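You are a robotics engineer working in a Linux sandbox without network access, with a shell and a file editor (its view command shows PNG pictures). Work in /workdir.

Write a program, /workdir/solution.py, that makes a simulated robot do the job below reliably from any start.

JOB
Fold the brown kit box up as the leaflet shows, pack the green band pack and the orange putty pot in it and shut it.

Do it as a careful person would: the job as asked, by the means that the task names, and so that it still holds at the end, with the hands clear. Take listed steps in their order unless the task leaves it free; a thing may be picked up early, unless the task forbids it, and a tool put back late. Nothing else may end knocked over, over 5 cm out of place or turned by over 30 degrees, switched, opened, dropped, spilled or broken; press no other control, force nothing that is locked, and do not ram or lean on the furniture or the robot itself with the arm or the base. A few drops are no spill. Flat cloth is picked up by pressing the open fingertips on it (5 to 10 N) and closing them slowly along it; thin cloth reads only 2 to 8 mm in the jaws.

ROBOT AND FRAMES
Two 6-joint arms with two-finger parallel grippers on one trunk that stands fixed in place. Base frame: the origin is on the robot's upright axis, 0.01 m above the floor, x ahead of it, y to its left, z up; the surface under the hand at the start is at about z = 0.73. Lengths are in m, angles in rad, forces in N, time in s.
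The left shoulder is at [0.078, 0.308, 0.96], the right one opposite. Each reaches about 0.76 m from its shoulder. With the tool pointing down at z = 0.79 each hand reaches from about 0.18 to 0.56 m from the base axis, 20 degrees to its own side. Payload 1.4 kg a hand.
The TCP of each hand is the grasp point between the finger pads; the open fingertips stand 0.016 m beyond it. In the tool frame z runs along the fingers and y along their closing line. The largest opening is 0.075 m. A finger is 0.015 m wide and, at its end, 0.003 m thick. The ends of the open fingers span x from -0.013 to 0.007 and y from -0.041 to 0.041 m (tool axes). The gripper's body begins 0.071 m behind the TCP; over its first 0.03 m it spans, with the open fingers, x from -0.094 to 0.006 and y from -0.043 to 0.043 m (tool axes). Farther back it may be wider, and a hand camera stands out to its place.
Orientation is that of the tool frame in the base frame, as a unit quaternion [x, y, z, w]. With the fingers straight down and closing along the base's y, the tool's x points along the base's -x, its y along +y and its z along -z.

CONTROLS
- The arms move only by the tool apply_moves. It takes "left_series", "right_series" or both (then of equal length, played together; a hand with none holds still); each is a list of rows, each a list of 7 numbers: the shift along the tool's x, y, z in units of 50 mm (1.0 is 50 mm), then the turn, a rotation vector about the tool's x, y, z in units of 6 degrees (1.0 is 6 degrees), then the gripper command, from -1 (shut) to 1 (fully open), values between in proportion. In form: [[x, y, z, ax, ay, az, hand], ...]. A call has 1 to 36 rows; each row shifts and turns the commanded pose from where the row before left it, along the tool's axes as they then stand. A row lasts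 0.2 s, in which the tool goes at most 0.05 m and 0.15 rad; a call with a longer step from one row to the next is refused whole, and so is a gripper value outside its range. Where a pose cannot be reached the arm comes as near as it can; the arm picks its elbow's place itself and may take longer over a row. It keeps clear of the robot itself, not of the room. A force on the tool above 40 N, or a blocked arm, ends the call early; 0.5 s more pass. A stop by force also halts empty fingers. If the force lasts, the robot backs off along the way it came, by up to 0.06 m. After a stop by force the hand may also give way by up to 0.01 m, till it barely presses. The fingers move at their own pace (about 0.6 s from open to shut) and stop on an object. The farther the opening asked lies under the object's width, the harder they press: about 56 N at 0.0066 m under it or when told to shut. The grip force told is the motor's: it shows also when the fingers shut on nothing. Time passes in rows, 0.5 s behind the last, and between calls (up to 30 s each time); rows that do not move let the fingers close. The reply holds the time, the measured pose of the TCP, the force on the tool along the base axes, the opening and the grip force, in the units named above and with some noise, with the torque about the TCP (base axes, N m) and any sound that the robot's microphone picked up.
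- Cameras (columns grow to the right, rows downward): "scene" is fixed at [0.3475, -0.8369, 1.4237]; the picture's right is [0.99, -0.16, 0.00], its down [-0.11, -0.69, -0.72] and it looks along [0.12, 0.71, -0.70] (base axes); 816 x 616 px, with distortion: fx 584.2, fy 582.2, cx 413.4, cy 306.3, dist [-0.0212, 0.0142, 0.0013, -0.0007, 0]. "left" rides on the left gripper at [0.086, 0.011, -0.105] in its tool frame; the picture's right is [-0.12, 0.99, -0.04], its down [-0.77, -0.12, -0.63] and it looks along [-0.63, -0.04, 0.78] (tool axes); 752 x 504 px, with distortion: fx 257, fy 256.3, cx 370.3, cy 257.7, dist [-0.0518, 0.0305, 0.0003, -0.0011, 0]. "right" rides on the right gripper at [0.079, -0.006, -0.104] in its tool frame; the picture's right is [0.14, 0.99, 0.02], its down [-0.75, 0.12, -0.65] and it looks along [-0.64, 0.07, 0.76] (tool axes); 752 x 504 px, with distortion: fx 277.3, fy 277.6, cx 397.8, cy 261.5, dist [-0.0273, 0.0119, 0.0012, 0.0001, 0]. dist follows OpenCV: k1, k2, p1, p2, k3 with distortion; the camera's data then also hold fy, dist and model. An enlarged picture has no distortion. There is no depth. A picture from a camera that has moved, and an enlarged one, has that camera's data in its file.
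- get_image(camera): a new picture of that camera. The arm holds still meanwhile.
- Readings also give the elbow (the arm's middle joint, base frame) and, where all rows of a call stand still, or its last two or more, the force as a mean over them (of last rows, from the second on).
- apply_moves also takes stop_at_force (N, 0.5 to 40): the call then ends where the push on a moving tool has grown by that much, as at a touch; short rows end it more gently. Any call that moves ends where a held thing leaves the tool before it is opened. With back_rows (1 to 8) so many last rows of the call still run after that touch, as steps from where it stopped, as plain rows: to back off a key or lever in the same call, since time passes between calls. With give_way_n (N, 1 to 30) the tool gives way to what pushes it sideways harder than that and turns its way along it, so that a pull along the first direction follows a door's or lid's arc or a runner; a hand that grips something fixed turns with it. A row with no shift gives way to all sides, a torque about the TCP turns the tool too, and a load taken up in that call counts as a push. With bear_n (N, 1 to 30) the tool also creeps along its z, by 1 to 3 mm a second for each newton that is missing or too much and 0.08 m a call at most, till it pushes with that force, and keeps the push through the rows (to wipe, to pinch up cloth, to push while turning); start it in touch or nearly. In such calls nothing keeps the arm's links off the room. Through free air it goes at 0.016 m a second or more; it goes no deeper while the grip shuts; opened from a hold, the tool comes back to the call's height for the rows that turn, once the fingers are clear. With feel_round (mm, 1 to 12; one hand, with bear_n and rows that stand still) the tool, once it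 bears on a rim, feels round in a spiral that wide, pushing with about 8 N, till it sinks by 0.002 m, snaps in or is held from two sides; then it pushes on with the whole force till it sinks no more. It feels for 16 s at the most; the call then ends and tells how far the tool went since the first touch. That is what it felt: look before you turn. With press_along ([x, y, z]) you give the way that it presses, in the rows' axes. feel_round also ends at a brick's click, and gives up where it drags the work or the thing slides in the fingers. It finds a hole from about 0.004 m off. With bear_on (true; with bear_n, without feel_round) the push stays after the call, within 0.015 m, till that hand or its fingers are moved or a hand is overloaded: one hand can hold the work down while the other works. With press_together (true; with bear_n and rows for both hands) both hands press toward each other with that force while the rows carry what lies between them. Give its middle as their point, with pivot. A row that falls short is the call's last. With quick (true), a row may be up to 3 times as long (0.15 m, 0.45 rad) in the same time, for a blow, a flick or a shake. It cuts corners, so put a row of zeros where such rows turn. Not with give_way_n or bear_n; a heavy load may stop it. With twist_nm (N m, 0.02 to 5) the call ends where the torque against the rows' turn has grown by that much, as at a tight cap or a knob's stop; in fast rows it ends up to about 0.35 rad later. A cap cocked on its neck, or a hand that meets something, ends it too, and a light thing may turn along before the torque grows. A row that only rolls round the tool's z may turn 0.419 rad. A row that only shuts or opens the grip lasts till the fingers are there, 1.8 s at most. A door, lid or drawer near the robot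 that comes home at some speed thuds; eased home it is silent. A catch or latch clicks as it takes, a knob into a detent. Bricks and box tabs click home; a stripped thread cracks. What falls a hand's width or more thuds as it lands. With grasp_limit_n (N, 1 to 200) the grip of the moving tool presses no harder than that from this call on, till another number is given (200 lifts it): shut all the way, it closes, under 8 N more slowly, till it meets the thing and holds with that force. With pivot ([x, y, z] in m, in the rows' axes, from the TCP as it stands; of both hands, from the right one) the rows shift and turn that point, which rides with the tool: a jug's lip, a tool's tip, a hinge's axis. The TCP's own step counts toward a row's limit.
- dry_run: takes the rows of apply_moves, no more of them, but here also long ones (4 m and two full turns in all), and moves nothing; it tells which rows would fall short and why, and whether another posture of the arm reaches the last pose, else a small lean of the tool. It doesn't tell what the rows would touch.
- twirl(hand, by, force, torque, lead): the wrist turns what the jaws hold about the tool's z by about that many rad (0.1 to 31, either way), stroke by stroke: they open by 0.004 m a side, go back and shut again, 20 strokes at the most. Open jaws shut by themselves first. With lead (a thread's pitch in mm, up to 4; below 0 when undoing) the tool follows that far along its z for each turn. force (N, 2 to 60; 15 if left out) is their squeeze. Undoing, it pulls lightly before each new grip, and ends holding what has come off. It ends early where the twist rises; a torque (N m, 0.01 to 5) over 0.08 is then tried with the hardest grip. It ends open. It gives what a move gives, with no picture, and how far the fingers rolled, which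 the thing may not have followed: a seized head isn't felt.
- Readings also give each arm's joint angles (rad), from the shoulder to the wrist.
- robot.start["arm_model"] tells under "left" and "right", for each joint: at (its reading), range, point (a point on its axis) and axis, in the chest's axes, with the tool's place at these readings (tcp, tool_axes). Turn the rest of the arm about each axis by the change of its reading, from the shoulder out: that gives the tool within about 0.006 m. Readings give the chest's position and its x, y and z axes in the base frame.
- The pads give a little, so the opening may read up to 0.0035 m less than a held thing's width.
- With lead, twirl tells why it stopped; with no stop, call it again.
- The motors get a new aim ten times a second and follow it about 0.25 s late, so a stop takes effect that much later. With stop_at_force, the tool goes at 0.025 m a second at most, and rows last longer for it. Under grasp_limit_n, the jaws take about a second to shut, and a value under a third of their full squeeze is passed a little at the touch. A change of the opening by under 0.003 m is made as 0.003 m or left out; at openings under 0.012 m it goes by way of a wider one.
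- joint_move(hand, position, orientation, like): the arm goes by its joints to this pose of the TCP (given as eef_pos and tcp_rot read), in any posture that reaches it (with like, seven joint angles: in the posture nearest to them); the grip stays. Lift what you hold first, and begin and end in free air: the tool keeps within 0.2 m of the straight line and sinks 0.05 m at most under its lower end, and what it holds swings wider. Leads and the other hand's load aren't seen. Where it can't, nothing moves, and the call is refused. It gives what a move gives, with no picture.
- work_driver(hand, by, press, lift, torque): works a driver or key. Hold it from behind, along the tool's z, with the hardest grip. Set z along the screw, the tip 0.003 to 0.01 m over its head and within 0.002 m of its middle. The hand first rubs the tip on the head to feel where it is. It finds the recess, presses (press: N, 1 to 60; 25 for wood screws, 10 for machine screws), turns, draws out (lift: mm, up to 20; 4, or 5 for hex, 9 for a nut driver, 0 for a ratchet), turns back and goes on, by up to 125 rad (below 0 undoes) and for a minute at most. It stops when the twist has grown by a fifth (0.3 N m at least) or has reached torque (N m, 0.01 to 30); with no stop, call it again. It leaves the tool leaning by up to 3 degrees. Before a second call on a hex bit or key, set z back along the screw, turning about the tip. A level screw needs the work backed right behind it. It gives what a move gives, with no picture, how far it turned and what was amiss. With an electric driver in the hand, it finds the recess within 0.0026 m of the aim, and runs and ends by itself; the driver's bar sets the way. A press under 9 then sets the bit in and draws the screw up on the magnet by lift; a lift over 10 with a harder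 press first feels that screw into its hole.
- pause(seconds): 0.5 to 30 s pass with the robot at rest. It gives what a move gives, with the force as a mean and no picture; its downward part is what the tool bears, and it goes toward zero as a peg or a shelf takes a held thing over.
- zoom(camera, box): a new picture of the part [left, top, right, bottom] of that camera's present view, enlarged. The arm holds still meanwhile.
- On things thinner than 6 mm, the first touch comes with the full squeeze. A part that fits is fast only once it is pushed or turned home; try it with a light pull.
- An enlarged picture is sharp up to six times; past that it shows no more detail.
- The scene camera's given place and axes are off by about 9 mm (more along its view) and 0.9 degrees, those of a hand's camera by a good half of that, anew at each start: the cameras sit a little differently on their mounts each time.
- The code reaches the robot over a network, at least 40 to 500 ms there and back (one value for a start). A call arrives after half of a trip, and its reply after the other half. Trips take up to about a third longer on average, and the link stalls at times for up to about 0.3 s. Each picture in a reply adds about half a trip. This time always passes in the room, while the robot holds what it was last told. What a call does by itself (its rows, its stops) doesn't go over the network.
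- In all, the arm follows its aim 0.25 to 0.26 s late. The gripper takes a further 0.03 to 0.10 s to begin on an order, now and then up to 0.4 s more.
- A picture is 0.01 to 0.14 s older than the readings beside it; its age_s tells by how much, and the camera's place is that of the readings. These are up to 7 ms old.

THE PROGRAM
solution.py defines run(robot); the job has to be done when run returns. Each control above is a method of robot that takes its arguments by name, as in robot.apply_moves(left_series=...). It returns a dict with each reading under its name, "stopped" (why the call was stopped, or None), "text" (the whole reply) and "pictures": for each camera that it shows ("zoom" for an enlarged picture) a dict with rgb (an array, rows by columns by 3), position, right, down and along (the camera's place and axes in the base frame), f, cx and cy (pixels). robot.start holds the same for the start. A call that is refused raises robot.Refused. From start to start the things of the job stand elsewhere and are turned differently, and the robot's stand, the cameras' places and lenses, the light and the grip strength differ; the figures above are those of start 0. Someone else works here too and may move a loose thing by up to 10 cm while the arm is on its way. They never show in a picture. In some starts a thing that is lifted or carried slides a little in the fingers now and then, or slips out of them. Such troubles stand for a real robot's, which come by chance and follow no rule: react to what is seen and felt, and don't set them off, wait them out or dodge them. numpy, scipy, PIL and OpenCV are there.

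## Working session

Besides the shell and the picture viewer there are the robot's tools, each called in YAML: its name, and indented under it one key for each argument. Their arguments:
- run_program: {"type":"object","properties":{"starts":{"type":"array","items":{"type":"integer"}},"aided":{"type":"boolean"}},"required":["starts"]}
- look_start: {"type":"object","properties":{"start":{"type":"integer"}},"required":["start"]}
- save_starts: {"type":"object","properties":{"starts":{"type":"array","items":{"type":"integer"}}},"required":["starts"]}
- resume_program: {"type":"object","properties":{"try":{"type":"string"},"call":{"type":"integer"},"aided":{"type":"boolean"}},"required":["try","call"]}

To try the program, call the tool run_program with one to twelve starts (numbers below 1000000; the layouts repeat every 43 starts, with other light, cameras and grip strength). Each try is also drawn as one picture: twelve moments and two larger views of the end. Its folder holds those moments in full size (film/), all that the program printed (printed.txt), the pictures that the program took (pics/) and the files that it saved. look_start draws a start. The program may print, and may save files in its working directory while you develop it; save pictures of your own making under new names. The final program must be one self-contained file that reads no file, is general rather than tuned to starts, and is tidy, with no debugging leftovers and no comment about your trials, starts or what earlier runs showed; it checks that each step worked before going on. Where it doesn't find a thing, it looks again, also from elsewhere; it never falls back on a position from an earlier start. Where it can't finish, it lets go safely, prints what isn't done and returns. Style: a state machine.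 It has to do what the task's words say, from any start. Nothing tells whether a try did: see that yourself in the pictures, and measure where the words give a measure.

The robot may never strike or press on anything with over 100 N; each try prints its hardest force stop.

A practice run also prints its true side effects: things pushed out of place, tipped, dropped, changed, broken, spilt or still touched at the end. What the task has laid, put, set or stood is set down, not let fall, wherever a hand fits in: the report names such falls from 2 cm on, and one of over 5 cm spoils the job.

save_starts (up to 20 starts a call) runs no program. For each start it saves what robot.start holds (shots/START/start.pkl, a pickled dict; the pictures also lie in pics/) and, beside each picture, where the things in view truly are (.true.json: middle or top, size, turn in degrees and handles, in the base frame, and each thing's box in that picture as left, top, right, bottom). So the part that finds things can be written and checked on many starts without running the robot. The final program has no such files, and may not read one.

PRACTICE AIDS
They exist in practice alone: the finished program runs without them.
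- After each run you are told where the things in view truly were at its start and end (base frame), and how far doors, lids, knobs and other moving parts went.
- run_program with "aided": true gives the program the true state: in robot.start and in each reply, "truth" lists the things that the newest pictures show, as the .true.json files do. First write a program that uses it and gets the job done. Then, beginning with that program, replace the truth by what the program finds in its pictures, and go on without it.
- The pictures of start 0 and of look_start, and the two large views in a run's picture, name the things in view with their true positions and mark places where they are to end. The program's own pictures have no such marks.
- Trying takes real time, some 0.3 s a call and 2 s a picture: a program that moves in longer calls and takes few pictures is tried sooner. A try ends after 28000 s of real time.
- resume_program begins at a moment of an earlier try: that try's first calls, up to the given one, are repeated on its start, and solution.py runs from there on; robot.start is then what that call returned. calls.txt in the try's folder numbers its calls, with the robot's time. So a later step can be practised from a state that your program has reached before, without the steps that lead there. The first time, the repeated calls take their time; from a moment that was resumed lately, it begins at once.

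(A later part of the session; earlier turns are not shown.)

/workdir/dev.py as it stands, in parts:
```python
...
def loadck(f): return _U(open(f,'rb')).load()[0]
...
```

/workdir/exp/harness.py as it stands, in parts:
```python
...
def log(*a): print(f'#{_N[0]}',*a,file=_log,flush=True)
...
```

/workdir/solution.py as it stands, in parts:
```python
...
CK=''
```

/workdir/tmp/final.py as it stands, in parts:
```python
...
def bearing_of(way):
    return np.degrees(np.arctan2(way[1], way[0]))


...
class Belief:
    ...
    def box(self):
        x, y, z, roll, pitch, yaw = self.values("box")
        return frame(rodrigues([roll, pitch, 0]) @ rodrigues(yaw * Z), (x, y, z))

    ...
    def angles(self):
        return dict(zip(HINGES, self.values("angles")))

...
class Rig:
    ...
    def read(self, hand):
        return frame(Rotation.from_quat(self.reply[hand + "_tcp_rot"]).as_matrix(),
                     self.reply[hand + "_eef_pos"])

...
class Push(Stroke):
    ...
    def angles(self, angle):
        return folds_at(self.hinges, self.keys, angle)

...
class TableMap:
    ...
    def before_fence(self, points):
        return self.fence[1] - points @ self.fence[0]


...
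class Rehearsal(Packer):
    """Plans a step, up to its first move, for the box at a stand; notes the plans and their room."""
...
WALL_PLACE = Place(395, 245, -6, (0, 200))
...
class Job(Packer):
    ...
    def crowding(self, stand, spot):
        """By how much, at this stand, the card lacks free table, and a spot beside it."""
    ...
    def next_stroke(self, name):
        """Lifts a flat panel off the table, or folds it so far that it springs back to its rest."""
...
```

```bash
cd /workdir && cat src/f_rig.py
```

```text
# ----------------------------------------------------------------------------
# Moving and looking
# ----------------------------------------------------------------------------

OPEN, SHUT = 0.075, 0.0
GUARD = 22
OTHER = {"left": "right", "right": "left"}


class Rig:
    """Drives the robot in true base-frame poses, and keeps the belief up to date."""

    def __init__(self, robot):
        self.robot = robot
        self.reply = robot.start
        self.belief = Belief(robot.start)
        self.scene = View("scene", robot.start["pictures"]["scene"])
        self.command = {hand: self.read(hand) for hand in HANDS}
        self.opening = {hand: self.gap(hand) for hand in HANDS}
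        self.adrift = set()
        self.clicked = False
        self.locked = ()
        self.obstacles = {}
        self.hold = None
        self.expected = {}

    def call(self, control, **arguments):
        reply = getattr(self.robot, control)(**arguments)
        if "left_eef_pos" in reply:
            self.reply = reply
            self.clicked |= bool(re.search("heard:.*click", reply["text"]))
        return reply

    def read(self, hand):
        return frame(Rotation.from_quat(self.reply[hand + "_tcp_rot"]).as_matrix(),
                     self.reply[hand + "_eef_pos"])

    def gap(self, hand):
        return self.reply[hand + "_finger_gap"]

    def pose(self, hand):
        return self.belief.true_pose(hand, self.read(hand))

    def aim(self, hand):
        return self.belief.true_pose(hand, self.command[hand])

    def lag(self, hand):
        """How far the fingertips are from where they are told to be."""
        return apply(self.read(hand), TIP) - apply(self.command[hand], TIP)

    def rows(self, goals, step):
        """Cuts goals into rows: the goal's number, and for each hand its read pose and opening."""
        now, rows = {hand: (self.command[hand], self.opening[hand]) for hand in goals[0]}, []
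        for number, goal in enumerate(goals):
            ends, count = dict(now), 1
            for hand, end in goal.items():
                pose, opening = now[hand]
                if np.isscalar(end):
                    now[hand] = ends[hand] = pose, end
                    continue
                end, wanted = end if isinstance(end, tuple) else (end, opening)
                ends[hand] = within_reach(hand, self.belief.read_pose(hand, end)), wanted
                way = inverse(pose) @ ends[hand][0]
                turn = np.linalg.norm(rotvec(way[:3, :3])) / min(0.145, 12 * step)
                count = max(count, int(max(np.linalg.norm(way[:3, 3]) / step, turn,
                                           abs(wanted - opening) / step)) + 1)
            for share in np.arange(1, count + 1) / count:
                rows.append((number, {hand: (blend(pose, ends[hand][0], share), opening + (ends[hand][1] - opening) * share)
                                      for hand, (pose, opening) in now.items()}))
            now = ends
        return rows

    def series(self, rows):
        """Rows as the robot takes them: for each hand, the steps from its present command on."""
        series, now = collections.defaultdict(list), dict(self.command)
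        for _, row in rows:
            for hand, (pose, opening) in row.items():
                way, now[hand] = inverse(now[hand]) @ pose, pose
                grip = np.clip(2 * opening / OPEN - 1, -1, 1)
                series[hand + "_series"].append(np.r_[way[:3, 3] / 0.05, np.degrees(rotvec(way[:3, :3])) / 6, grip].tolist())
        return series

    def would_meet(self, goals, step):
        """Whether the robot would cut this move short to keep clear of itself."""
        return "would meet" in self.robot.dry_run(**self.series(self.rows(goals, step)[:36]))["text"]

    def move_together(self, goals, step=0.045, **options):
        """Takes the hands through goals; each gives a hand a pose, an opening, or both."""
        rows = self.rows(goals, step)
        for first in range(0, len(rows), 36):
            reply = self.call("apply_moves", **self.series(rows[first:first + 36]), **options)
            for hand, end in rows[:first + 36][-1][1].items():
                self.command[hand], self.opening[hand] = end
            if reply["stopped"] or "out of reach" in reply["text"]:
                for hand in HANDS if reply["stopped"] else goals[0]:
                    self.command[hand] = self.read(hand)
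                    self.adrift.add(hand)
                released = re.search(r"row (\d+).*left the tool", reply["text"])
                if not released:
                    raise Trouble("a move was cut short")
                number, row = rows[:first + int(released[1])][-1]
                self.opening.update({hand: opening for hand, (_, opening) in row.items()})
                self.move_together(goals[number:], step, **options)
                return

    def move(self, hand, path, step=0.045, **options):
        self.move_together([{hand: goal} for goal in path], step, **options)

    @property
    def table(self):
        return self.belief.box[2, 3] - HALF_CARD

    def space(self, hand, touching=(), alone=False, box=None):
        """The space for an arm: beside the other one as it stands, or alone."""
        other = OTHER[hand]
        pieces = [(block(*PLATFORM), 10 * MM),
                  *((piece, (-1, -0.025) if name[0] in touching else 0) for name, piece in self.obstacles.items())]
        if not alone:
            pieces += zip(arm_parts(other, self.pose(other), self.gap(other)), 2 * PADDING)
        offsets = solve_joints(hand, self.read(hand))[0] - solve_joints(hand, self.pose(hand))[0]
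        return Space(hand, offsets, self.belief.box if box is None else box, self.belief.angles, pieces, touching)

    def travel(self, hand, goal, gap):
        if np.linalg.norm((self.aim(hand) - goal) * (0.1, 0.1, 0.1, 1)) > 0.08:
            self.belief.loosen_arm(hand)
        route = self.space(hand).route(self.aim(hand), goal, gap)
        self.opening[hand] = gap
        self.move(hand, route, grasp_limit_n=200)
        self.anchor(hand)

    def anchor(self, hand):
        """A stop leaves the commanded pose only roughly known; a move by the joints, in free air, sets it anew."""
        if hand in self.adrift:
            pose = self.command[hand]
            with contextlib.suppress(self.robot.Refused):
                if not self.call("joint_move", hand=hand, position=pose[:3, 3].tolist(),
                                 orientation=Rotation.from_matrix(pose[:3, :3]).as_quat().tolist(),
                                 like=list(self.reply[hand + "_joint angles"]))["stopped"]:
                    self.adrift.remove(hand)

    def park(self, hand):
        goal = forward(hand, PARKED[hand])
        if np.abs(self.aim(hand) - goal).max() > 0.02:
            self.travel(hand, goal, self.opening[hand])

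    def settle(self, hand, pose, step=0.015):
        """Goes to a pose in free air and makes up for the arm's lag; gives the amount made up."""
        self.move(hand, [pose], step, stop_at_force=GUARD)
        trim = -0.7 * np.clip(self.lag(hand), -4 * MM, 4 * MM)
        self.move(hand, [shifted(pose, trim)], step)
        return trim

    def bearing(self, hand):
        return self.reply[hand + "_ft_force"][2]

    def land(self, hand, pose):
        """Lowers the fingertips at this pose till they touch; gives the command that just takes them there."""
        trim = self.settle(hand, shifted(pose, 6 * MM * Z)) * [1, 1, 0]
        free = np.clip(self.lag(hand)[2], 2 * MM, 5 * MM)
        for depth in np.arange(1, 19, 1.7) * MM:
            self.move(hand, [shifted(pose, trim - depth * Z)], 0.004)
            lag = self.lag(hand)[2]
            if self.bearing(hand) > (6 if lag > 3 * MM else 8) or lag > free + 6 * MM:
                self.where(hand)
                return shifted(pose, trim + (apply(self.pose(hand), TIP) - apply(pose, TIP)) * Z)
        raise Trouble("the fingertips met nothing")

    def felt_height(self, hand, tip, height, tolerance=7 * MM):
        """Takes in that this point of the tool touches at this height in the box's frame."""
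        point = apply(self.pose(hand), tip)
        slopes = np.r_[Z, np.cross(point, Z)] @ self.belief.tool_slopes(hand, self.read(hand))
        slopes[self.belief.part["box"]] -= np.r_[Z, np.cross(point - self.belief.box[:3, 3], Z)]
        miss = height - apply(inverse(self.belief.box), point)[2] - 0.07 * MM * self.bearing(hand)
        log('felt', round(miss * 1000, 1))
        if abs(miss) > tolerance:
            raise Trouble("the fingertips came down on something else")
        self.belief.measure(slopes, miss, 0.4 * MM)

    def picture(self, name):
        """A hand camera's picture, or the scene camera's enlarged round the box; arms masked."""
        if name == "scene":
            frames = panel_frames(self.belief.angles)
            corners = np.vstack([apply(frames[n], panel.outline) for n, panel in PANELS.items()])
            camera = self.belief.camera(self.scene)[0]
            pixels = self.scene.pixels(apply(inverse(camera) @ self.belief.box, corners))
            low = np.clip(pixels.min(0) - 35, 0, self.scene.size - 60)
            high = np.clip(pixels.max(0) + 35, 60, self.scene.size)
            reply = self.call("zoom", camera=name, box=[int(v) for v in (*low, *high)])
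            view = View(name, reply["pictures"]["zoom"])
        else:
            view = View(name, self.call("get_image", camera=name)["pictures"][name])
        self.mask_robot(view)
        return view

    def mask_robot(self, view):
        parts = [block(*PLATFORM)]
        for hand in HANDS:
            links, own = self.belief.links(hand, self.read(hand)), hand_parts(self.gap(hand))
            parts += [apply(self.pose(hand), p) for p in (own[:-2] if hand == view.name else own)]
            parts += [apply(links[index], p) for index, p in LINK_PARTS]
        to_camera = inverse(self.belief.camera(view)[0])
        view.hide([apply(to_camera, part) for part in parts])

    def overview(self):
        view = View("scene", self.call("get_image", camera="scene")["pictures"]["scene"])
        self.mask_robot(view)
        return view

    def look(self, *names):
        """Brings the belief up to date, with the folds that the last stroke is expected to have left."""
        self.take_in([self.picture(name) for name in names], self.expected)

    def take_in(self, views, folds, upset=False):
        """Fits the box to these views; where it is not as believed, doubts the arms, its place and its folds in turn."""
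        angles = self.belief.angles
        raised = [name for name in HINGES if name not in self.locked and max(angles[name], angles.get(PANELS[name].parent, 0)) > 5]
        unsure = [name for name in HINGES if self.belief.doubt(name) > 8 and name not in folds]
        for name in raised if folds else ():
            self.belief.expect(name, angles[name], max(self.belief.doubt(name), 2.5))
        best = search_folds(self.belief, views, folds)
        if best.share < 0.7:
            bent = copy.deepcopy(self.belief)
            for hand in {view.name for view in views} & {*HANDS}:
                bent.loosen_arm(hand, 3.5)
            fit = search_folds(bent, views, folds)
            best = fit if fit.share > best.share + 0.08 and fit.found > best.found else best
        if best.share < 0.6:
            moved = copy.deepcopy(self.belief)
            locate_box(moved, [*views, self.overview()], np.arange(-48, 49, 4), folds)
            best = max(best, search_folds(moved, views, folds), key=lambda fit: fit.score)
        best = search_knocks(best, views, unsure + (raised if best.share < 0.6 or upset else []))
        report(self.belief, views, folds, best.share, best.belief)
        if best.share < 0.45:
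            raise Unseen("the box does not look as expected")
        self.belief.mean, self.belief.cov, self.expected = best.belief.mean, best.belief.cov, {}
```

```bash
cd /workdir && cat > tmp/pw.py <<'E'
import sys,glob,re
import numpy as np
num=lambda s:np.array([float(x) for x in s.split()])
def W(l):
    m=re.search(r'tip \[(.*?)\] lag \[(.*?)\] F \[(.*?)\] gap (\S+) (\S+) tilt \[(.*?)\]',l);return num(m[1]),num(m[2]),num(m[3]),float(m[4]),float(m[5])
pat=sys.argv[1]
for r in sys.argv[2:]:
  for d in sorted(glob.glob(f'runs/{r}_*'),key=lambda s:int(s.split('start')[1])):
    L=open(d+'/log.txt').read().split('\n')
    for i,l in enumerate(L):
        m=re.search(r'(planned|roomiest).* Prise (\w+) ('+pat+r') (at\S+ f\S+ p\S+ g\S+)',l)
        if not m: continue
        w=[]
        for k in L[i+1:]:
            if ' CK ' in k or 'TROUBLE' in k: break
            if f' {m[2]} tip ' in k: w.append(W(k))
        if len(w)<3: print(d[5:],m[3],m[4],'cut');continue
        a,b,c=w[-3:]
        print(d[5:].replace('_start',':'),m[2][0],m[3],m[4],'Fz %.0f'%a[2][2],'mv %.1f'%np.linalg.norm((b[0]-a[0])[:2]),'dz %.1f'%(b[0]-a[0])[2],'F %.0f %.0f'%(np.linalg.norm(b[2][:2]),b[2][2]),'gf',b[4],'OK' if c[4]>2 else '--')
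E
python3 tmp/pw.py 'near wing' 094 095 096
```

```text
094:49 r near wing at3 f-1 p-4 g53 Fz 10 mv 7.3 dz -0.6 F 13 11 gf 5.9 OK
094:50 r near wing at-0 f-1 p-21 g40 Fz 27 mv 6.0 dz -2.2 F 16 20 gf 6.1 --
094:50 r near wing at-24 f-1 p-24 g62 Fz 28 mv 14.0 dz -1.6 F 16 11 gf 6.4 --
094:52 r near wing at2 f-1 p-15 g54 Fz 12 mv 13.2 dz -0.1 F 9 3 gf 5.8 --
094:55 r near wing at-23 f-1 p-14 g40 Fz 9 mv 15.8 dz -0.4 F 11 10 gf 5.0 OK
094:64 l near wing at3 f-1 p27 g40 Fz 6 mv 18.3 dz 1.3 F 8 8 gf 3.8 --
094:64 l near wing at3 f-1 p26 g40 Fz 8 mv 18.2 dz -0.6 F 9 7 gf 4.7 OK
094:65 r near wing at-2 f-1 p-18 g75 Fz 25 mv 12.2 dz -1.2 F 13 10 gf 0.6 --
094:66 r near wing at2 f-1 p-9 g41 Fz 16 mv 12.0 dz 0.3 F 12 16 gf 5.3 --
094:66 r near wing at-2 f-1 p-16 g69 Fz 11 mv 12.1 dz 0.6 F 14 16 gf 5.4 --
094:66 r near wing at-3 f-1 p-17 g41 Fz 9 mv 13.8 dz 0.9 F 14 11 gf 7.0 OK
094:67 r near wing at3 f-1 p-1 g48 Fz 13 mv 15.6 dz 1.4 F 15 9 gf 4.7 --
094:67 r near wing at2 f-1 p0 g51 Fz 18 mv 16.8 dz 1.7 F 14 13 gf 5.5 --
094:69 r near wing at-15 f-1 p-16 g40 Fz 12 mv 16.4 dz -0.8 F 15 12 gf 5.3 OK
094:70 r near wing at-28 f-1 p-24 g60 Fz 13 mv 16.4 dz -0.4 F 15 9 gf 5.1 OK
094:95 r near wing at-13 f-1 p-21 g75 Fz 12 mv 14.2 dz 0.1 F 11 10 gf 0.6 --
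094:106 r near wing at-34 f-1 p3 g69 Fz 9 mv 14.3 dz 0.4 F 12 6 gf 5.1 --
094:106 r near wing at-28 f-1 p-10 g49 Fz 9 mv 16.5 dz -0.3 F 13 9 gf 5.4 --
094:106 r near wing at-13 f-1 p-14 g42 Fz 11 mv 16.2 dz -1.3 F 17 12 gf 6.5 OK
095:55 r near wing at-27 f-1 p-11 g58 Fz 12 mv 14.6 dz -0.4 F 16 12 gf 4.8 OK
095:98 r near wing at-30 f-1 p3 g47 Fz 12 mv 15.8 dz 1.0 F 9 7 gf 5.5 OK
096:86 r near wing at2 f-1 p-18 g61 Fz 23 mv 5.1 dz -0.8 F 19 26 gf 5.9 --
096:86 r near wing at3 f-1 p-18 g51 Fz 28 mv 5.3 dz -0.9 F 18 27 gf 6.8 --
096:86 r near wing at3 f-1 p-19 g49 Fz 26 mv 4.8 dz -0.8 F 17 28 gf 7.3 --
096:86 r near wing at3 f-1 p-18 g45 Fz 16 mv 5.9 dz -0.6 F 21 22 gf 7.9 --
096_start86 near wing at3 f-1 p-18 g42 cut
096:86 r near wing at3 f-1 p-19 g45 Fz 18 mv 14.8 dz 0.3 F 18 13 gf 8.1 --
096:86 r near wing at3 f-1 p-19 g50 Fz 10 mv 18.3 dz 0.4 F 24 19 gf 9.2 --
096:87 r near wing at-9 f-1 p-22 g75 Fz 23 mv 15.8 dz -1.4 F 8 3 gf 0.8 --
096:97 r near wing at-14 f-1 p-24 g75 Fz 23 mv 12.2 dz -2.4 F 14 14 gf 0.1 --
096:99 l near wing at3 f-1 p25 g40 Fz 6 mv 16.0 dz -2.7 F 8 10 gf 4.5 OK
096:100 r near wing at3 f-1 p-11 g63 Fz 12 mv 15.1 dz 0.5 F 13 5 gf 5.7 --
096:100 r near wing at3 f-1 p-10 g55 Fz 18 mv 14.5 dz 0.9 F 13 9 gf 6.4 OK
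096:102 l near wing at-4 f-1 p23 g61 Fz 8 mv 16.7 dz 0.8 F 9 9 gf 4.4 --
096:102 l near wing at-5 f-1 p24 g55 Fz 7 mv 17.5 dz 0.0 F 9 9 gf 4.6 --
096:102 l near wing at-9 f-1 p25 g51 Fz 7 mv 19.0 dz -0.2 F 15 8 gf 6.0 OK
096:102 l near wing at-9 f-1 p25 g51 Fz 9 mv 17.1 dz -1.7 F 17 12 gf 5.0 OK
096:111 r near wing at-9 f-1 p-19 g52 Fz 16 mv 13.4 dz 0.5 F 13 8 gf 6.1 --
096:111 r near wing at3 f-1 p-18 g46 Fz 12 mv 14.7 dz 1.3 F 17 8 gf 6.1 --
096:111 r near wing at3 f-1 p-18 g41 Fz 11 mv 15.0 dz 0.8 F 19 8 gf 7.7 --
096:111 r near wing at3 f-1 p-19 g40 Fz 15 mv 14.9 dz 0.8 F 17 9 gf 7.5 OK
096:114 r near wing at3 f-1 p-17 g40 Fz 12 mv 12.9 dz -0.1 F 12 12 gf 5.5 --
096:114 r near wing at3 f-1 p-20 g40 Fz 12 mv 15.7 dz 0.1 F 13 10 gf 6.2 --
096:115 r near wing at2 f-1 p-15 g75 Fz 19 mv 14.0 dz 0.8 F 15 11 gf 0.6 --
096:138 r near wing at-14 f-1 p-15 g75 Fz 12 mv 15.0 dz 0.4 F 11 8 gf 0.8 --
096:149 r near wing at-23 f-1 p-11 g41 Fz 16 mv 14.0 dz 0.2 F 11 11 gf 5.3 OK
```

```bash
cd /workdir && cat > tmp/pw.py <<'E'
import sys,glob,re
import numpy as np
num=lambda s:np.array([float(x) for x in s.split()])
def W(l):
    m=re.search(r'tip \[(.*?)\] lag \[(.*?)\] F \[(.*?)\] gap (\S+) (\S+) tilt \[(.*?)\]',l);return num(m[1]),num(m[2]),num(m[3]),float(m[4]),float(m[5]),num(m[6])
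pat=sys.argv[1]
for r in sys.argv[2:]:
  for d in sorted(glob.glob(f'runs/{r}_*'),key=lambda s:int(s.split('start')[1])):
    L=open(d+'/log.txt').read().split('\n');out=[]
    for i,l in enumerate(L):
        m=re.search(r'(planned|roomiest).* Prise (\w+) ('+pat+r') at(\S+) f(\S+) p(\S+) g(\S+)',l)
        if not m: continue
        w=[]
        for k in L[i+1:]:
            if ' CK ' in k or 'TROUBLE' in k: break
            if f' {m[2]} tip ' in k: w.append(W(k))
        if len(w)<3: out.append('cut');continue
        a,b,c=w[-3:]
        ok=np.linalg.norm(c[1][:2])>12
        out.append(f'{m[2][0]}@{m[4]},p{m[6]},g{m[7]},mv{np.linalg.norm((b[0]-a[0])[:2]):.0f},t{b[5][0]:.0f}'+(' OK' if ok else ' --'))
    if out: print(d[5:].replace('_start',':'),' | '.join(out))
E
python3 tmp/pw.py 'near wing' 094 095 096; echo; python3 tmp/pw.py 'far wing' 094 095 096;  echo; python3 tmp/pw.py 'flap' 094 095 096
```

```text
094:49 r@3,p-4,g53,mv7,t-6 OK
094:50 r@-0,p-21,g40,mv6,t-5 -- | r@-24,p-24,g62,mv14,t-6 --
094:52 r@2,p-15,g54,mv13,t-7 --
094:55 r@-23,p-14,g40,mv16,t-7 OK
094:64 l@3,p27,g40,mv18,t-7 -- | l@3,p26,g40,mv18,t-8 OK
094:65 r@-2,p-18,g75,mv12,t-6 OK
094:66 r@2,p-9,g41,mv12,t-6 -- | r@-2,p-16,g69,mv12,t-6 -- | r@-3,p-17,g41,mv14,t-7 OK
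094:67 r@3,p-1,g48,mv16,t-8 -- | r@2,p0,g51,mv17,t-8 OK
094:69 r@-15,p-16,g40,mv16,t-7 OK
094:70 r@-28,p-24,g60,mv16,t-7 OK
094:95 r@-13,p-21,g75,mv14,t-7 OK
094:106 r@-34,p3,g69,mv14,t-7 -- | r@-28,p-10,g49,mv17,t-7 -- | r@-13,p-14,g42,mv16,t-7 OK
095:55 r@-27,p-11,g58,mv15,t-7 OK
095:98 r@-30,p3,g47,mv16,t-7 OK
096:86 r@2,p-18,g61,mv5,t-5 -- | r@3,p-18,g51,mv5,t-5 -- | r@3,p-19,g49,mv5,t-5 -- | r@3,p-18,g45,mv6,t-6 -- | cut | r@3,p-19,g45,mv15,t-7 -- | r@3,p-19,g50,mv18,t-8 --
096:87 r@-9,p-22,g75,mv16,t-7 OK
096:97 r@-14,p-24,g75,mv12,t-6 OK
096:99 l@3,p25,g40,mv16,t-7 OK
096:100 r@3,p-11,g63,mv15,t-7 -- | r@3,p-10,g55,mv15,t-7 OK
096:102 l@-4,p23,g61,mv17,t-8 -- | l@-5,p24,g55,mv18,t-8 -- | l@-9,p25,g51,mv19,t-7 OK | l@-9,p25,g51,mv17,t-7 OK
096:111 r@-9,p-19,g52,mv13,t-6 -- | r@3,p-18,g46,mv15,t-7 -- | r@3,p-18,g41,mv15,t-7 -- | r@3,p-19,g40,mv15,t-6 OK
096:114 r@3,p-17,g40,mv13,t-7 -- | r@3,p-20,g40,mv16,t-7 OK
096:115 r@2,p-15,g75,mv14,t-7 OK
096:138 r@-14,p-15,g75,mv15,t-7 OK
096:149 r@-23,p-11,g41,mv14,t-7 OK

094:49 r@13,p10,g51,mv14,t7 OK
094:50 r@-3,p14,g54,mv17,t8 -- | r@-3,p15,g50,mv16,t8 -- | r@-3,p15,g44,mv18,t8 OK
094:52 r@-2,p9,g40,mv15,t8 -- | r@-3,p12,g40,mv19,t8 OK
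094:55 r@-3,p14,g43,mv16,t8 OK
094:64 r@8,p14,g57,mv16,t8 OK
094:65 r@-3,p12,g51,mv16,t8 OK
094:66 r@9,p12,g56,mv16,t8 -- | r@-3,p18,g64,mv17,t8 OK
094:67 r@1,p16,g53,mv15,t7 --
094:69 r@6,p16,g40,mv16,t7 OK
094:70 r@23,p15,g40,mv18,t8 OK
094:95 r@-3,p16,g60,mv15,t7 -- | r@-3,p17,g58,mv17,t8 OK
094:106 r@-3,p13,g70,mv16,t8 -- | r@-3,p13,g65,mv19,t8 -- | r@-3,p13,g61,mv19,t8 --
095:55 r@6,p9,g56,mv17,t8 -- | r@5,p11,g48,mv19,t8 OK
095:98 r@4,p11,g53,mv15,t7 -- | r@3,p15,g50,mv17,t8 OK
096:86 r@-3,p12,g68,mv16,t7 -- | r@-3,p12,g62,mv15,t7 -- | r@-3,p12,g61,mv17,t8 -- | r@-3,p11,g47,mv17,t8 OK
096:87 r@-3,p13,g46,mv13,t7 -- | r@-3,p13,g40,mv16,t8 -- | r@-3,p15,g40,mv16,t8 OK
096:97 r@5,p12,g73,mv16,t8 -- | r@3,p10,g67,mv18,t8 OK
096:99 r@5,p-1,g74,mv18,t7 OK
096:100 r@-3,p10,g60,mv16,t8 -- | r@-3,p9,g48,mv18,t8 -- | r@-3,p13,g56,mv19,t8 OK
096:102 r@-3,p16,g54,mv16,t8 -- | r@-3,p16,g44,mv17,t8 -- | r@-3,p16,g41,mv18,t8 OK
096:111 r@8,p3,g44,mv17,t8 OK
096:114 r@-3,p12,g44,mv15,t8 -- | r@-3,p12,g41,mv18,t8 OK
096:115 r@11,p7,g51,mv17,t7 --
096:138 r@12,p11,g59,mv16,t8 --
096:149 r@-2,p12,g75,mv17,t8 OK

094:49 r@-27,p12,g40,mv14,t-12 OK
094:50 r@1,p1,g46,mv9,t-1 OK
094:52 r@13,p-0,g53,mv12,t1 OK
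094:55 r@5,p0,g46,mv14,t0 OK
094:64 r@-30,p11,g40,mv14,t-11 OK
094:65 r@-28,p12,g54,mv8,t-12 OK
094:66 r@-30,p13,g49,mv15,t-13 OK
094:67 r@-22,p10,g50,mv11,t-10 OK
094:69 r@-1,p1,g54,mv15,t-1 OK
094:70 r@4,p-2,g42,mv13,t2 OK
094:95 r@13,p-1,g40,mv12,t1 OK
094:106 r@4,p-1,g68,mv12,t0 OK
095:55 r@1,p-1,g64,mv15,t1 OK
095:98 r@-16,p6,g59,mv13,t-6 OK
096:87 r@-25,p12,g45,mv13,t-12 -- | r@-26,p12,g43,mv14,t-13 OK
096:97 r@-16,p1,g40,mv11,t-1 OK
096:99 r@-2,p1,g52,mv10,t-1 OK
096:100 r@-8,p1,g57,mv10,t-1 --
096:102 r@4,p1,g60,mv12,t-1 OK
096:111 r@0,p-0,g75,mv13,t1 OK
096:114 r@-26,p15,g62,mv16,t-15 -- | r@9,p-1,g47,mv15,t0 OK
096:115 r@-6,p2,g49,mv13,t-1 OK
096:138 r@-12,p1,g40,mv12,t-1 OK
096:149 r@0,p0,g55,mv13,t-1 OK
```

```bash
cd /workdir && for p in near far inner lid; do echo == $p; python3 tmp/pw.py "$p" 090 091 092 093 094 095 096 | awk '{print $2,$3}' | python3 -c "
import sys,re,collections
c=collections.Counter()
for l in sys.stdin:
    m=re.search(r'g(\d+),.* (OK|--)',l)
    if m: c[(min(int(m[1])//8*8+0,72) if int(m[1])<74 else 75),m[2]]+=1
print(sorted(c.items()))"; done; for p in 'near wing' 'far wing'; do echo == $p; python3 tmp/pw.py "$p" 080 081 082 083 084 085 086 087 088 089 090 091 092 093 094 095 096 | awk '{print $2,$3}' | python3 -c "
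import sys,re,collections
c=collections.Counter();d=collections.Counter();e=collections.Counter()
for l in sys.stdin:
    m=re.search(r'@(\S+),p(\S+),g(\d+),.* (OK|--)',l)
    if m: c[(min(int(m[3])//8*8+0,72) if int(m[3])<74 else 75),m[4]]+=1; d[int(m[1])//8*8,m[4]]+=1; e[abs(int(m[2]))//6*6,m[4]]+=1
print('gap',sorted(c.items()));print('along',sorted(d.items()));print('pitch',sorted(e.items()))"; done; cat src/b_box.py | sed -n 1,60p
```

```text
== near
[((40, '--'), 4), ((40, 'OK'), 19), ((48, '--'), 2), ((48, 'OK'), 12), ((56, '--'), 1), ((56, 'OK'), 10), ((64, '--'), 2), ((64, 'OK'), 11), ((72, 'OK'), 2), ((75, '--'), 1), ((75, 'OK'), 5)]
== far
[((40, '--'), 11), ((40, 'OK'), 9), ((48, '--'), 6), ((48, 'OK'), 14), ((56, '--'), 2), ((56, 'OK'), 9), ((64, '--'), 5), ((64, 'OK'), 7), ((72, 'OK'), 3), ((75, '--'), 1), ((75, 'OK'), 5)]
== inner
[((40, '--'), 8), ((40, 'OK'), 9), ((48, '--'), 12), ((48, 'OK'), 11), ((56, '--'), 8), ((56, 'OK'), 14), ((64, 'OK'), 2), ((75, 'OK'), 1)]
== lid
[((48, 'OK'), 2), ((56, '--'), 5), ((56, 'OK'), 12), ((64, '--'), 5), ((64, 'OK'), 18), ((72, '--'), 2), ((72, 'OK'), 4), ((75, 'OK'), 5)]
== near wing
gap [((40, '--'), 13), ((40, 'OK'), 11), ((48, '--'), 3), ((48, 'OK'), 8), ((56, '--'), 8), ((56, 'OK'), 4), ((64, '--'), 4), ((64, 'OK'), 6), ((72, 'OK'), 2), ((75, '--'), 4), ((75, 'OK'), 21)]
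along [((-40, '--'), 2), ((-40, 'OK'), 1), ((-32, 'OK'), 10), ((-24, '--'), 1), ((-24, 'OK'), 11), ((-16, '--'), 4), ((-16, 'OK'), 11), ((-8, '--'), 6), ((-8, 'OK'), 9), ((0, '--'), 19), ((0, 'OK'), 10)]
pitch [((0, '--'), 4), ((0, 'OK'), 6), ((6, '--'), 4), ((6, 'OK'), 4), ((12, '--'), 8), ((12, 'OK'), 18), ((18, '--'), 9), ((18, 'OK'), 19), ((24, '--'), 6), ((24, 'OK'), 5), ((30, '--'), 1)]
== far wing
gap [((40, '--'), 11), ((40, 'OK'), 13), ((48, '--'), 15), ((48, 'OK'), 7), ((56, '--'), 15), ((56, 'OK'), 9), ((64, '--'), 6), ((64, 'OK'), 2), ((72, '--'), 1), ((72, 'OK'), 1), ((75, '--'), 2), ((75, 'OK'), 5)]
along [((-8, '--'), 29), ((-8, 'OK'), 19), ((0, '--'), 11), ((0, 'OK'), 8), ((8, '--'), 7), ((8, 'OK'), 7), ((16, '--'), 3), ((16, 'OK'), 3)]
pitch [((0, '--'), 1), ((0, 'OK'), 7), ((6, '--'), 17), ((6, 'OK'), 14), ((12, '--'), 31), ((12, 'OK'), 15), ((18, '--'), 1), ((18, 'OK'), 1)]


# ----------------------------------------------------------------------------
# The box: origin in the middle of its floor, y to the front wall, x to the far side
# ----------------------------------------------------------------------------

HALF_CARD = 1.5 * MM


class Panel:
    """A stiff panel of the blank: its hinge and its outline, in mm, as the blank lies flat."""

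    def __init__(self, parent, hinge, outward, outline):
        self.parent = parent
        self.outward = np.asarray(outward, float)
        self.hinge = self.outward * hinge * MM
        self.axis = np.cross(self.outward, Z)
        points = np.array([(x, y, 0.0) for x, y in outline]) * MM
        area = np.cross(points, np.roll(points, -1, 0))[:, 2].sum()
        self.outline = points if area > 0 else points[::-1]
        self.length = ((points - self.hinge) @ self.outward).max()
        self.slab = block(*zip(points.min(0) - HALF_CARD * Z, points.max(0) + HALF_CARD * Z))
        self.hinge = self.hinge + self.axis * (self.slab.mean(0) @ self.axis)
        self.pivot = pivot(self.hinge, self.axis)

    def spot(self, out, along=0.0, up=0.0):
        """The point so far out from the hinge's middle, along the hinge and above the card's middle."""
        return self.hinge + out * self.outward + along * self.axis + up * Z


def make_panels():
    def mirrored(half):
        return half + [(-x, y) for x, y in half[::-1]]

    def flipped(points, sx, sy=1):
        return [(sx * x, sy * y) for x, y in points]

    side = [(91.5, -78), (143.2, -78), (143.2, 78), (91.5, 78)]
    ear = [(94.6, 78), (141.5, 78), (141.5, 117), (131.4, 137), (94.6, 137)]
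    wing = [(87.2, -140.7), (93.3, -140.9), (103.5, -147.5), (116, -161), (124.6, -174.7),
            (132.5, -190), (132.5, -263.5), (87.2, -281.5)]
    panels = {
        "floor": Panel(None, 0, Y, mirrored([(91.5, -81.5), (91.5, 81.5)])),
        "front": Panel("floor", 81.5, Y, mirrored([(91.3, 81.5), (91.3, 134.5)])),
        "rim": Panel("front", 134.5, Y, mirrored([(87.6, 134.5), (87.6, 141.4)])),
        "inner": Panel("rim", 141.4, Y, mirrored([(87.6, 141.4), (84.5, 189.8)])),
        "back": Panel("floor", 81.5, -Y, mirrored([(91.3, -81.5), (91.3, -134.6)])),
        "lid": Panel("back", 134.6, -Y, mirrored([(87.2, -134.6), (87.2, -287.3)])),
        "flap": Panel("lid", 287.3, -Y, mirrored([(83.3, -287.3), (71.3, -333)])),
    }
    for name, sx in (("near", -1), ("far", 1)):
        panels[name] = Panel("floor", 91.5, sx * X, flipped(side, sx))
        panels[name + " front ear"] = Panel(name, 78, Y, flipped(ear, sx))
        panels[name + " back ear"] = Panel(name, 78, -Y, flipped(ear, sx, -1))
        panels[name + " wing"] = Panel("lid", 87.2, sx * X, flipped(wing, sx))
    return panels


PANELS = make_panels()
HINGES = [name for name in PANELS if name != "floor"]
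```

```bash
cd /workdir && grep -n "def pressing" -A22 src/a_geom.py; grep -n "def lowest_tip" -A8 src/*.py | cut -d- -f3-; cat src/e_room.py | sed -n 140,220p
```

```text
212:def pressing(hand, pose, force, point=TIP):
213-    """The command under which the soft arm, held at this pose, pushes with this force."""
214-    joints = solve_joints(hand, pose)[0]
215-    links = link_frames(hand, joints)
216-    points, axes = joint_lines(links)
217-    torques = cross(axes, apply(pose, point) - points) @ force
218-    return forward(hand, joints + torques / JOINT_STIFFNESS) @ inverse(links[-1] @ TOOL_AT_ZERO) @ pose
src/a_geom.py:114:def lowest_tip(rot, y=0.0):
    """The point across a fingertip's flat end that meets the table first."""
    return np.array([0.0015 - 0.0055 * np.clip(rot[2, 0] * 20, -1, 1), y, TIP[2]])


def link_frames(hand, joints):
    out, pose = [], frame(None, SHOULDER[hand])
    for terms, angle in zip(JOINT_PIVOTS, joints):
        pose = pose @ turned(terms, angle)
                strain = np.linalg.norm((command - pose)[:3, 3])
                rooms.append(np.append(space.reach(command)[1] + 4 * MM, (MOST_STRAIN - strain) / 3))
            self.poses += [(p, round(gap, 3)) for p in (pose, *commands)]
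        self.rooms = np.concatenate(rooms)

    def extents(self):
        parts = np.concatenate([arm_parts(self.plan.hand, *pose) for pose in self.poses])
        low, high = extents(parts, DIRECTIONS.T.astype(np.float32))
        padding = np.tile(PADDING.astype(np.float32), len(self.poses))[:, None]
        return low - padding, high + padding


class Team:
    """An option for one hand, or one for each hand."""

    def __init__(self, options, pair_cost=None):
        self.options, self.pair_cost = options, pair_cost
        self.plans = [option.plan for option in options]
        self.shares = np.concatenate([option.shares for option in options])
        rooms, costs = [option.rooms for option in options], [plan.cost for plan in self.plans]
        if len(options) == 2:
            apart = distances(*(option.extents for option in options)).min(1)
            rooms.append(apart.reshape(len(options[0].poses), -1).min(1))
            costs.append(pair_cost(*self.plans) if pair_cost else 0)
        rooms = np.concatenate(rooms)
        self.room = rooms.min()
        self.misfit = np.r_[0.08 * np.maximum(1 - rooms / AMPLE, 0) ** 2, np.sqrt(np.add(costs, MM))]
        self.cost = self.misfit @ self.misfit

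    def changed(self, change):
        changes = np.split(change, [len(self.options[0].shares)])
        return Team([Option(option.family, option.shares + part) if part.any() else option
                     for option, part in zip(self.options, changes)], self.pair_cost)

    def improved(self, steps):
        """The team after some damped Gauss-Newton steps."""
        if not steps or not len(self.shares):
            return self
        nudges = np.where(self.shares < 0.5, 0.01, -0.01)
        slopes = np.array([self.changed(nudge).misfit - self.misfit for nudge in np.diag(nudges)]).T / nudges
        slopes[:, (self.shares % 1 == 0) & (self.misfit @ slopes * nudges > 0)] = 0
        for damping in (1, 8, 60, 400):
            normal = slopes.T @ slopes + damping * self.cost * np.eye(len(nudges))
            better = self.changed(-np.linalg.solve(normal, self.misfit @ slopes))
            if better.cost < 0.99 * self.cost:
                return better.improved(steps - 1)
        return self


def cheapest(teams, count):
    return sorted(teams, key=lambda team: team.cost)[:count]


def best_teams(firsts, seconds=(), pair_cost=None):
    """Searches families of options, for one hand or for two, for the most room at the least cost."""
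    def draw(families, count, kept, steps):
        for family in families:
            drawn = CHANCE.normal(0.5, 0.3, (count if family[1] else 1, len(family[1])))
            for team in cheapest([Team([Option(family, shares)]) for shares in drawn], kept):
                if team.room > HOPELESS:
                    yield team.improved(steps)

    teams = [team for team in draw(firsts, 14, 2, 2) if team.room > HOPELESS / 3]
    if teams and seconds:
        teams = [Team(first.options + second.options, pair_cost) for second in draw(seconds, 120, 12, 1)
                 for first in teams if first.plans[0].hand != second.plans[0].hand]
    for kept, steps in ((10, 1), (4, 3), (2, 10)):
        teams = [team.improved(steps) for team in cheapest(teams, kept)]
    return teams


def roomiest(*search):
    """The room of the best team, and its plans."""
    teams = []
    for earlier in range(3):
        teams = cheapest(teams + best_teams(*search), 1)
        if teams and teams[0].room > ENOUGH - earlier * 2.5 * MM:
            break
    log_team(teams)
    return (teams[0].room, teams[0].plans) if teams else (HOPELESS, None)
```

```bash
cd /workdir && for p in near far inner lid 'near wing' 'far wing' flap; do echo == $p; python3 tmp/pw.py "$p" 088 089 090 091 092 093 094 095 096 | python3 -c "
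import sys,re,collections
c=collections.defaultdict(lambda:[0,0])
for m in re.finditer(r'mv(\d+),\S* (OK|--)',sys.stdin.read()): c[int(m[1])][m[2]!='OK']+=1
print(' '.join(f'{k}:{v[0]}/{v[1]}' for k,v in sorted(c.items())))"; done
```

```text
== near
7:4/0 8:2/0 9:4/0 11:2/0 12:7/0 13:9/1 14:10/1 15:15/3 16:15/1 17:8/3 18:6/0 19:0/2
== far
11:1/0 13:1/0 14:3/0 15:5/3 16:16/7 17:14/3 18:14/11 19:11/7 20:11/3 21:4/1 27:1/0
== inner
10:1/0 12:1/0 13:5/0 14:9/10 15:14/11 16:4/11 17:3/2 18:2/2
== lid
25:4/1 26:11/1 27:14/6 28:14/5 29:4/3 30:0/1 32:0/1
== near wing
5:0/3 6:4/2 7:1/1 9:1/0 10:1/0 11:3/0 12:3/5 13:2/5 14:11/7 15:10/6 16:11/8 17:7/5 18:1/5 19:3/0 20:1/3 21:0/2 22:1/0
== far wing
13:0/2 14:3/1 15:5/8 16:14/16 17:15/16 18:11/7 19:7/5 20:2/0
== flap
8:1/0 9:1/0 10:3/1 11:6/0 12:16/0 13:18/1 14:10/3 15:7/1 16:0/1
```

```bash
cd /workdir && awk -F'[# ]' '$2>=255 && $2<=310' runs/096_start93/log.txt | cut -c1-200 | head -60; cat tmp/s1.py; sed -n '/^class Rehearsal/,$p' src/i_table.py
```

```text
#256 fit lr 0.87 [ 338. -102.] 9 d [-6.  3. -1.] 1  nbe=93/92
#256 CK ears t592
#256 stand [ 338. -102.    9.] -3.6 2
#256 stand [ 338. -112.    7.] -1.4 2
#256 stand [ 326. -105.    2.] 6.6 2
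#256 roomiest 15.6 1 Grip right far at0 f-1 p1 g0
#261 fit r 0.79 [ 336. -101.] 9 d [-8.  4. -1.] 1  
#262 t634.6 right tip [90.  -0.6 23.6] lag [-1.5 -0.3 -2.4] F [ 5.   3.4 -2.2] gap 10.4 0.6 tilt [ 0.5 -1.3]
#263 t636.6 left tip [ 24.  580.8 246.7] lag [ 4.1  1.4 -2.6] F [3.2 1.1 1. ] gap 0.0 41.7 tilt [-10.8  -6.5]
#263 t636.6 right tip [ 79.1 -13.7  24.8] lag [-1.7 -0.7 -3.3] F [ 5.7  2.7 -0.9] gap 2.3 31.4 tilt [ 0.5 -1.3]
#266 fit rs 0.82 [ 324. -106.] 3 d [-7.  4. -1.] 1  far=86/85
#266 planned Tuck left far at0 f-1 p-9 t-20 l-9 g40 Hold right [  12. -200.] lean [ 0. -0.] x [-0.2 -1. ]
#268 fit r 0.88 [ 324. -107.] 3 d [-7.  3. -1.] 1  
#273 t652.4 right tip [  12.5 -198.5    0.2] lag [-0.4  1.1  3.3] F [-0.6  1.4 13.4] gap 0.0 46.2 tilt [ 0.5 -0.4]
#273 felt 0.4
#274 t653.7 right tip [  12.1 -196.7   -0.3] lag [  3.4 -13.7   7. ] F [ 2.   0.5 19.7] gap 0.0 46.2 tilt [ 0.2 -0.9]
#276 fit l 0.63 [ 324. -107.] 3 d [-7.  3. -1.] 1  
#279 lowered 2
#280 t669.0 left tip [ 43.6 115.8  28.6] lag [-0.3  5.9 -4.3] F [ 4.2 -2.  -2.5] gap 40.1 0.0 tilt [13.1  8.4]
#281 drive 66 66 1.2 1
#282 drive 82 84 1.2 5
#283 drive 100 103 1.0 5
#284 drive 119 116 0.7 2
#285 drive 132 135 1.0 1
#286 t680.3 left tip [50.3 61.5 18. ] lag [-3.9  2.3 -1.4] F [ 2.4 -0.9 -1.5] gap 40.1 0.1 tilt [3.4 9.6]
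#290 fit lr 0.87 [ 323. -105.] 3 d [-8.  5. -0.] 1  ffe=83/82
#290 CK ears t684
#290 stand [343. -93.   8.] -12.5 3
#290 stand [335. -89.   5.] -14.7 3
#290 stand [351. -94.  13.] -14.6 2
#290 stand [ 350. -114.    9.] -7.8 3
#290 stand [335. -95.   4.] -13.8 2
#290 stand [ 353. -146.    6.] -6.6 2
#290 stand [337. -60.   8.] -60.0 2
#290 stand [316. -87.  -3.] -60.0 3
#290 stand [ 366. -117.   19.] -15.2 2
#290 TROUBLE the hands have no room for the next step
#294 roomiest 39.7 5 Peer
#299 roomiest 59.3 2 Peer
#301 fit lr 0.87 [ 326. -108.] 4 d [-6.  2.  0.] 1  
#301 item green 0.71 [500.  33. 746.] 106
#301 item orang 1.0 [530. -67. 744.] 0
#301 stand [ 349. -113.    8.] -7.5 2
#301 stand [333. -95.   4.] -13.1 2
#301 stand [ 352. -107.   11.] -10.7 2
#301 stand [ 353. -115.    9.] -8.1 4
#301 stand [334. -94.   4.] -13.3 2
#301 stand [ 356. -142.    8.] -9.7 3
#301 stand [334. -59.   7.] -60.0 2
#301 stand [312. -86.  -4.] -17.2 2
#301 stand [ 361. -104.   18.] -18.1 2
#301 TROUBLE the hands have no room for the next step
#302 roomiest 13.0 2 Peer
#307 roomiest 49.7 2 Peer
#309 fit lr 0.88 [ 326. -110.] 4 d [-6.  0. -0.] 1  
#309 item green 0.88 [506.  31. 744.] 104
#309 item orang 1.0 [531. -68. 744.] 0
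#309 stand [342. -94.   7.] -12.3 2
#309 stand [ 345. -113.    7.] -8.3 3
#309 stand [ 351. -107.   11.] -10.4 2
exec(open('dev.py').read())
_h=open('exp/harness.py').read();exec(_h[_h.index('def why'):_h.index('def upgrade')])
def log_team(teams):
    print('  ',*(teams and (round(teams[0].room * 1000, 1), round(teams[0].cost * 1000), *teams[0].plans, *[why(o) for o in teams[0].options if teams[0].room < 0.003])),end='')
for f in sys.argv[1:]:
    g=loadck('runs/'+f);b=g.belief
    print(f,b.stand,[round(b.angles[n]) for n in COVER],round(bearing_of(g.map.fence[0])))
    for d in (.21,.23):
        st=b.stand+(0,g.map.before_fence(b.box[:3,3])-d,0)
        Rehearsal(g,st,Hands.shut_lid);print(' crowd',g.crowding(st,(0,0)).max().round(3))
```

```bash
cd /workdir && cat > tmp/s6.py <<'E'
exec(open('tmp/s1.py').read().split('for f in sys')[0])
g=loadck('runs/096_start93/ck290.pkl');b=g.belief
print(b.stand,{k:round(v) for k,v in b.angles.items()},g.map.before_fence(b.box[:3,3]),bearing_of(g.map.fence[0]))
st=g.next_stroke('near front ear')
for s in [(323,-105,3),(350,-114,9),(353,-146,6),(350,-180,6),(350,-220,6),(350,-180,-6),(350,-180,18),(370,-146,6),(390,-146,6)]:
    s=np.array(s)*(.001,.001,1);print(s,end='');Rehearsal(g,s,st);print('\n      crowd',(g.crowding(s,WALL_PLACE.spot)*1000).round())
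E
timeout 500 python3 tmp/s6.py; rm -f tmp/m.png; python3 tmp/mp.py 096_start93
```

```text
[ 0.32 -0.11  3.02] {'front': 0, 'rim': 0, 'inner': 0, 'back': 0, 'lid': 0, 'flap': 0, 'near': 77, 'near front ear': -10, 'near back ear': 92, 'near wing': 0, 'far': 75, 'far front ear': 83, 'far back ear': 94, 'far wing': 0} 0.2624647316883383 83.5
[ 0.32 -0.1   3.  ]  
      crowd [0. 0. 0. 0. 0.]
[ 0.35 -0.11  9.  ]   -9.0 145 Tuck left near at0 f1 p25 t30 l-2 g51 Hold right [  24. -200.] lean [0. 2.] x [-0.81  0.59] ['0:-2 q[ -45.   30.   39.    9.  -21. -116.]', '3:-2 p4-far front ear', '4:-5 p12-P', '5:-9 p5-P'] []
      crowd [2. 0. 0. 0. 0.]
[ 0.35 -0.15  6.  ]   -5.1 88 Tuck left near at0 f1 p25 t30 l-2 g46 Hold right [  14. -131.] lean [1. 0.] x [0.08 1.  ] ['0:0 q[ -47.   34.   31.   13.  -21. -115.]', '3:2 p4-far front ear', '4:-3 q[ -49.   33.   33.   12.  -21. -117.]', '5:-5 q[ -50.   23.   31.   24.  -21. -118.]'] []
      crowd [5. 2. 0. 0. 0.]
[ 0.35 -0.18  6.  ]   -10.4 72 Tuck right near at0 f1 p-1 t9 l-2 g66 Hold left [ 64. 170.] lean [20. 22.] x [-0.78  0.62] ['4:2 p7-P', '5:-10 p7-P'] []
      crowd [22.  7.  0.  0.  0.]
[ 0.35 -0.22  6.  ]   -17.8 389 Tuck left near at0 f1 p25 t30 l-3 g55 Hold right [ -64. -161.] lean [ 3. -2.] x [-0.72 -0.69] ['0:-13 q[ -55.   42.   16.   18.  -18. -123.]', '1:-5 q[ -50.   46.    6.   25.  -20. -118.]', '2:-6 q[ -51.   51.   -3.   29.  -19. -118.]', '3:-8 q[ -51.   57.  -13.   34.  -23. -120.]', '4:-16 q[ -56.   41.   17.   16.  -18. -124.]', '5:-18 q[ -57.   32.   15.   27.  -18. -125.]'] []
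      crowd [46. 13.  0.  0.  0.]
[ 0.35 -0.18 -6.  ]   5.1 25 Tuck left near at0 f1 p25 t24 l-5 g41 Hold right [ 11. -96.] lean [ 1. -1.] x [0.07 1.  ]
      crowd [41.  7.  0.  0.  0.]
[ 0.35 -0.18 18.  ]  
      crowd [1. 0. 0. 0. 0.]
[ 0.37 -0.15  6.  ]   -1.5 47 Tuck left near at0 f1 p25 t30 l-2 g40 Hold right [ -15. -198.] lean [0. 1.] x [-0.99 -0.11] ['4:1 q[ -47.   34.   31.   14.  -21. -115.]', '5:-2 q[ -48.   24.   29.   25.  -21. -116.]'] []
      crowd [24.  2.  0.  0.  0.]
[ 0.39 -0.15  6.  ]   1.9 29 Tuck left near at0 f1 p25 t30 l-9 g40 Hold right [  -7. -200.] lean [0. 0.] x [-1.   -0.08] ['5:2 q[ -48.   23.   28.   23.  -16. -114.]'] []
      crowd [43.  7.  0.  0.  0.]
```

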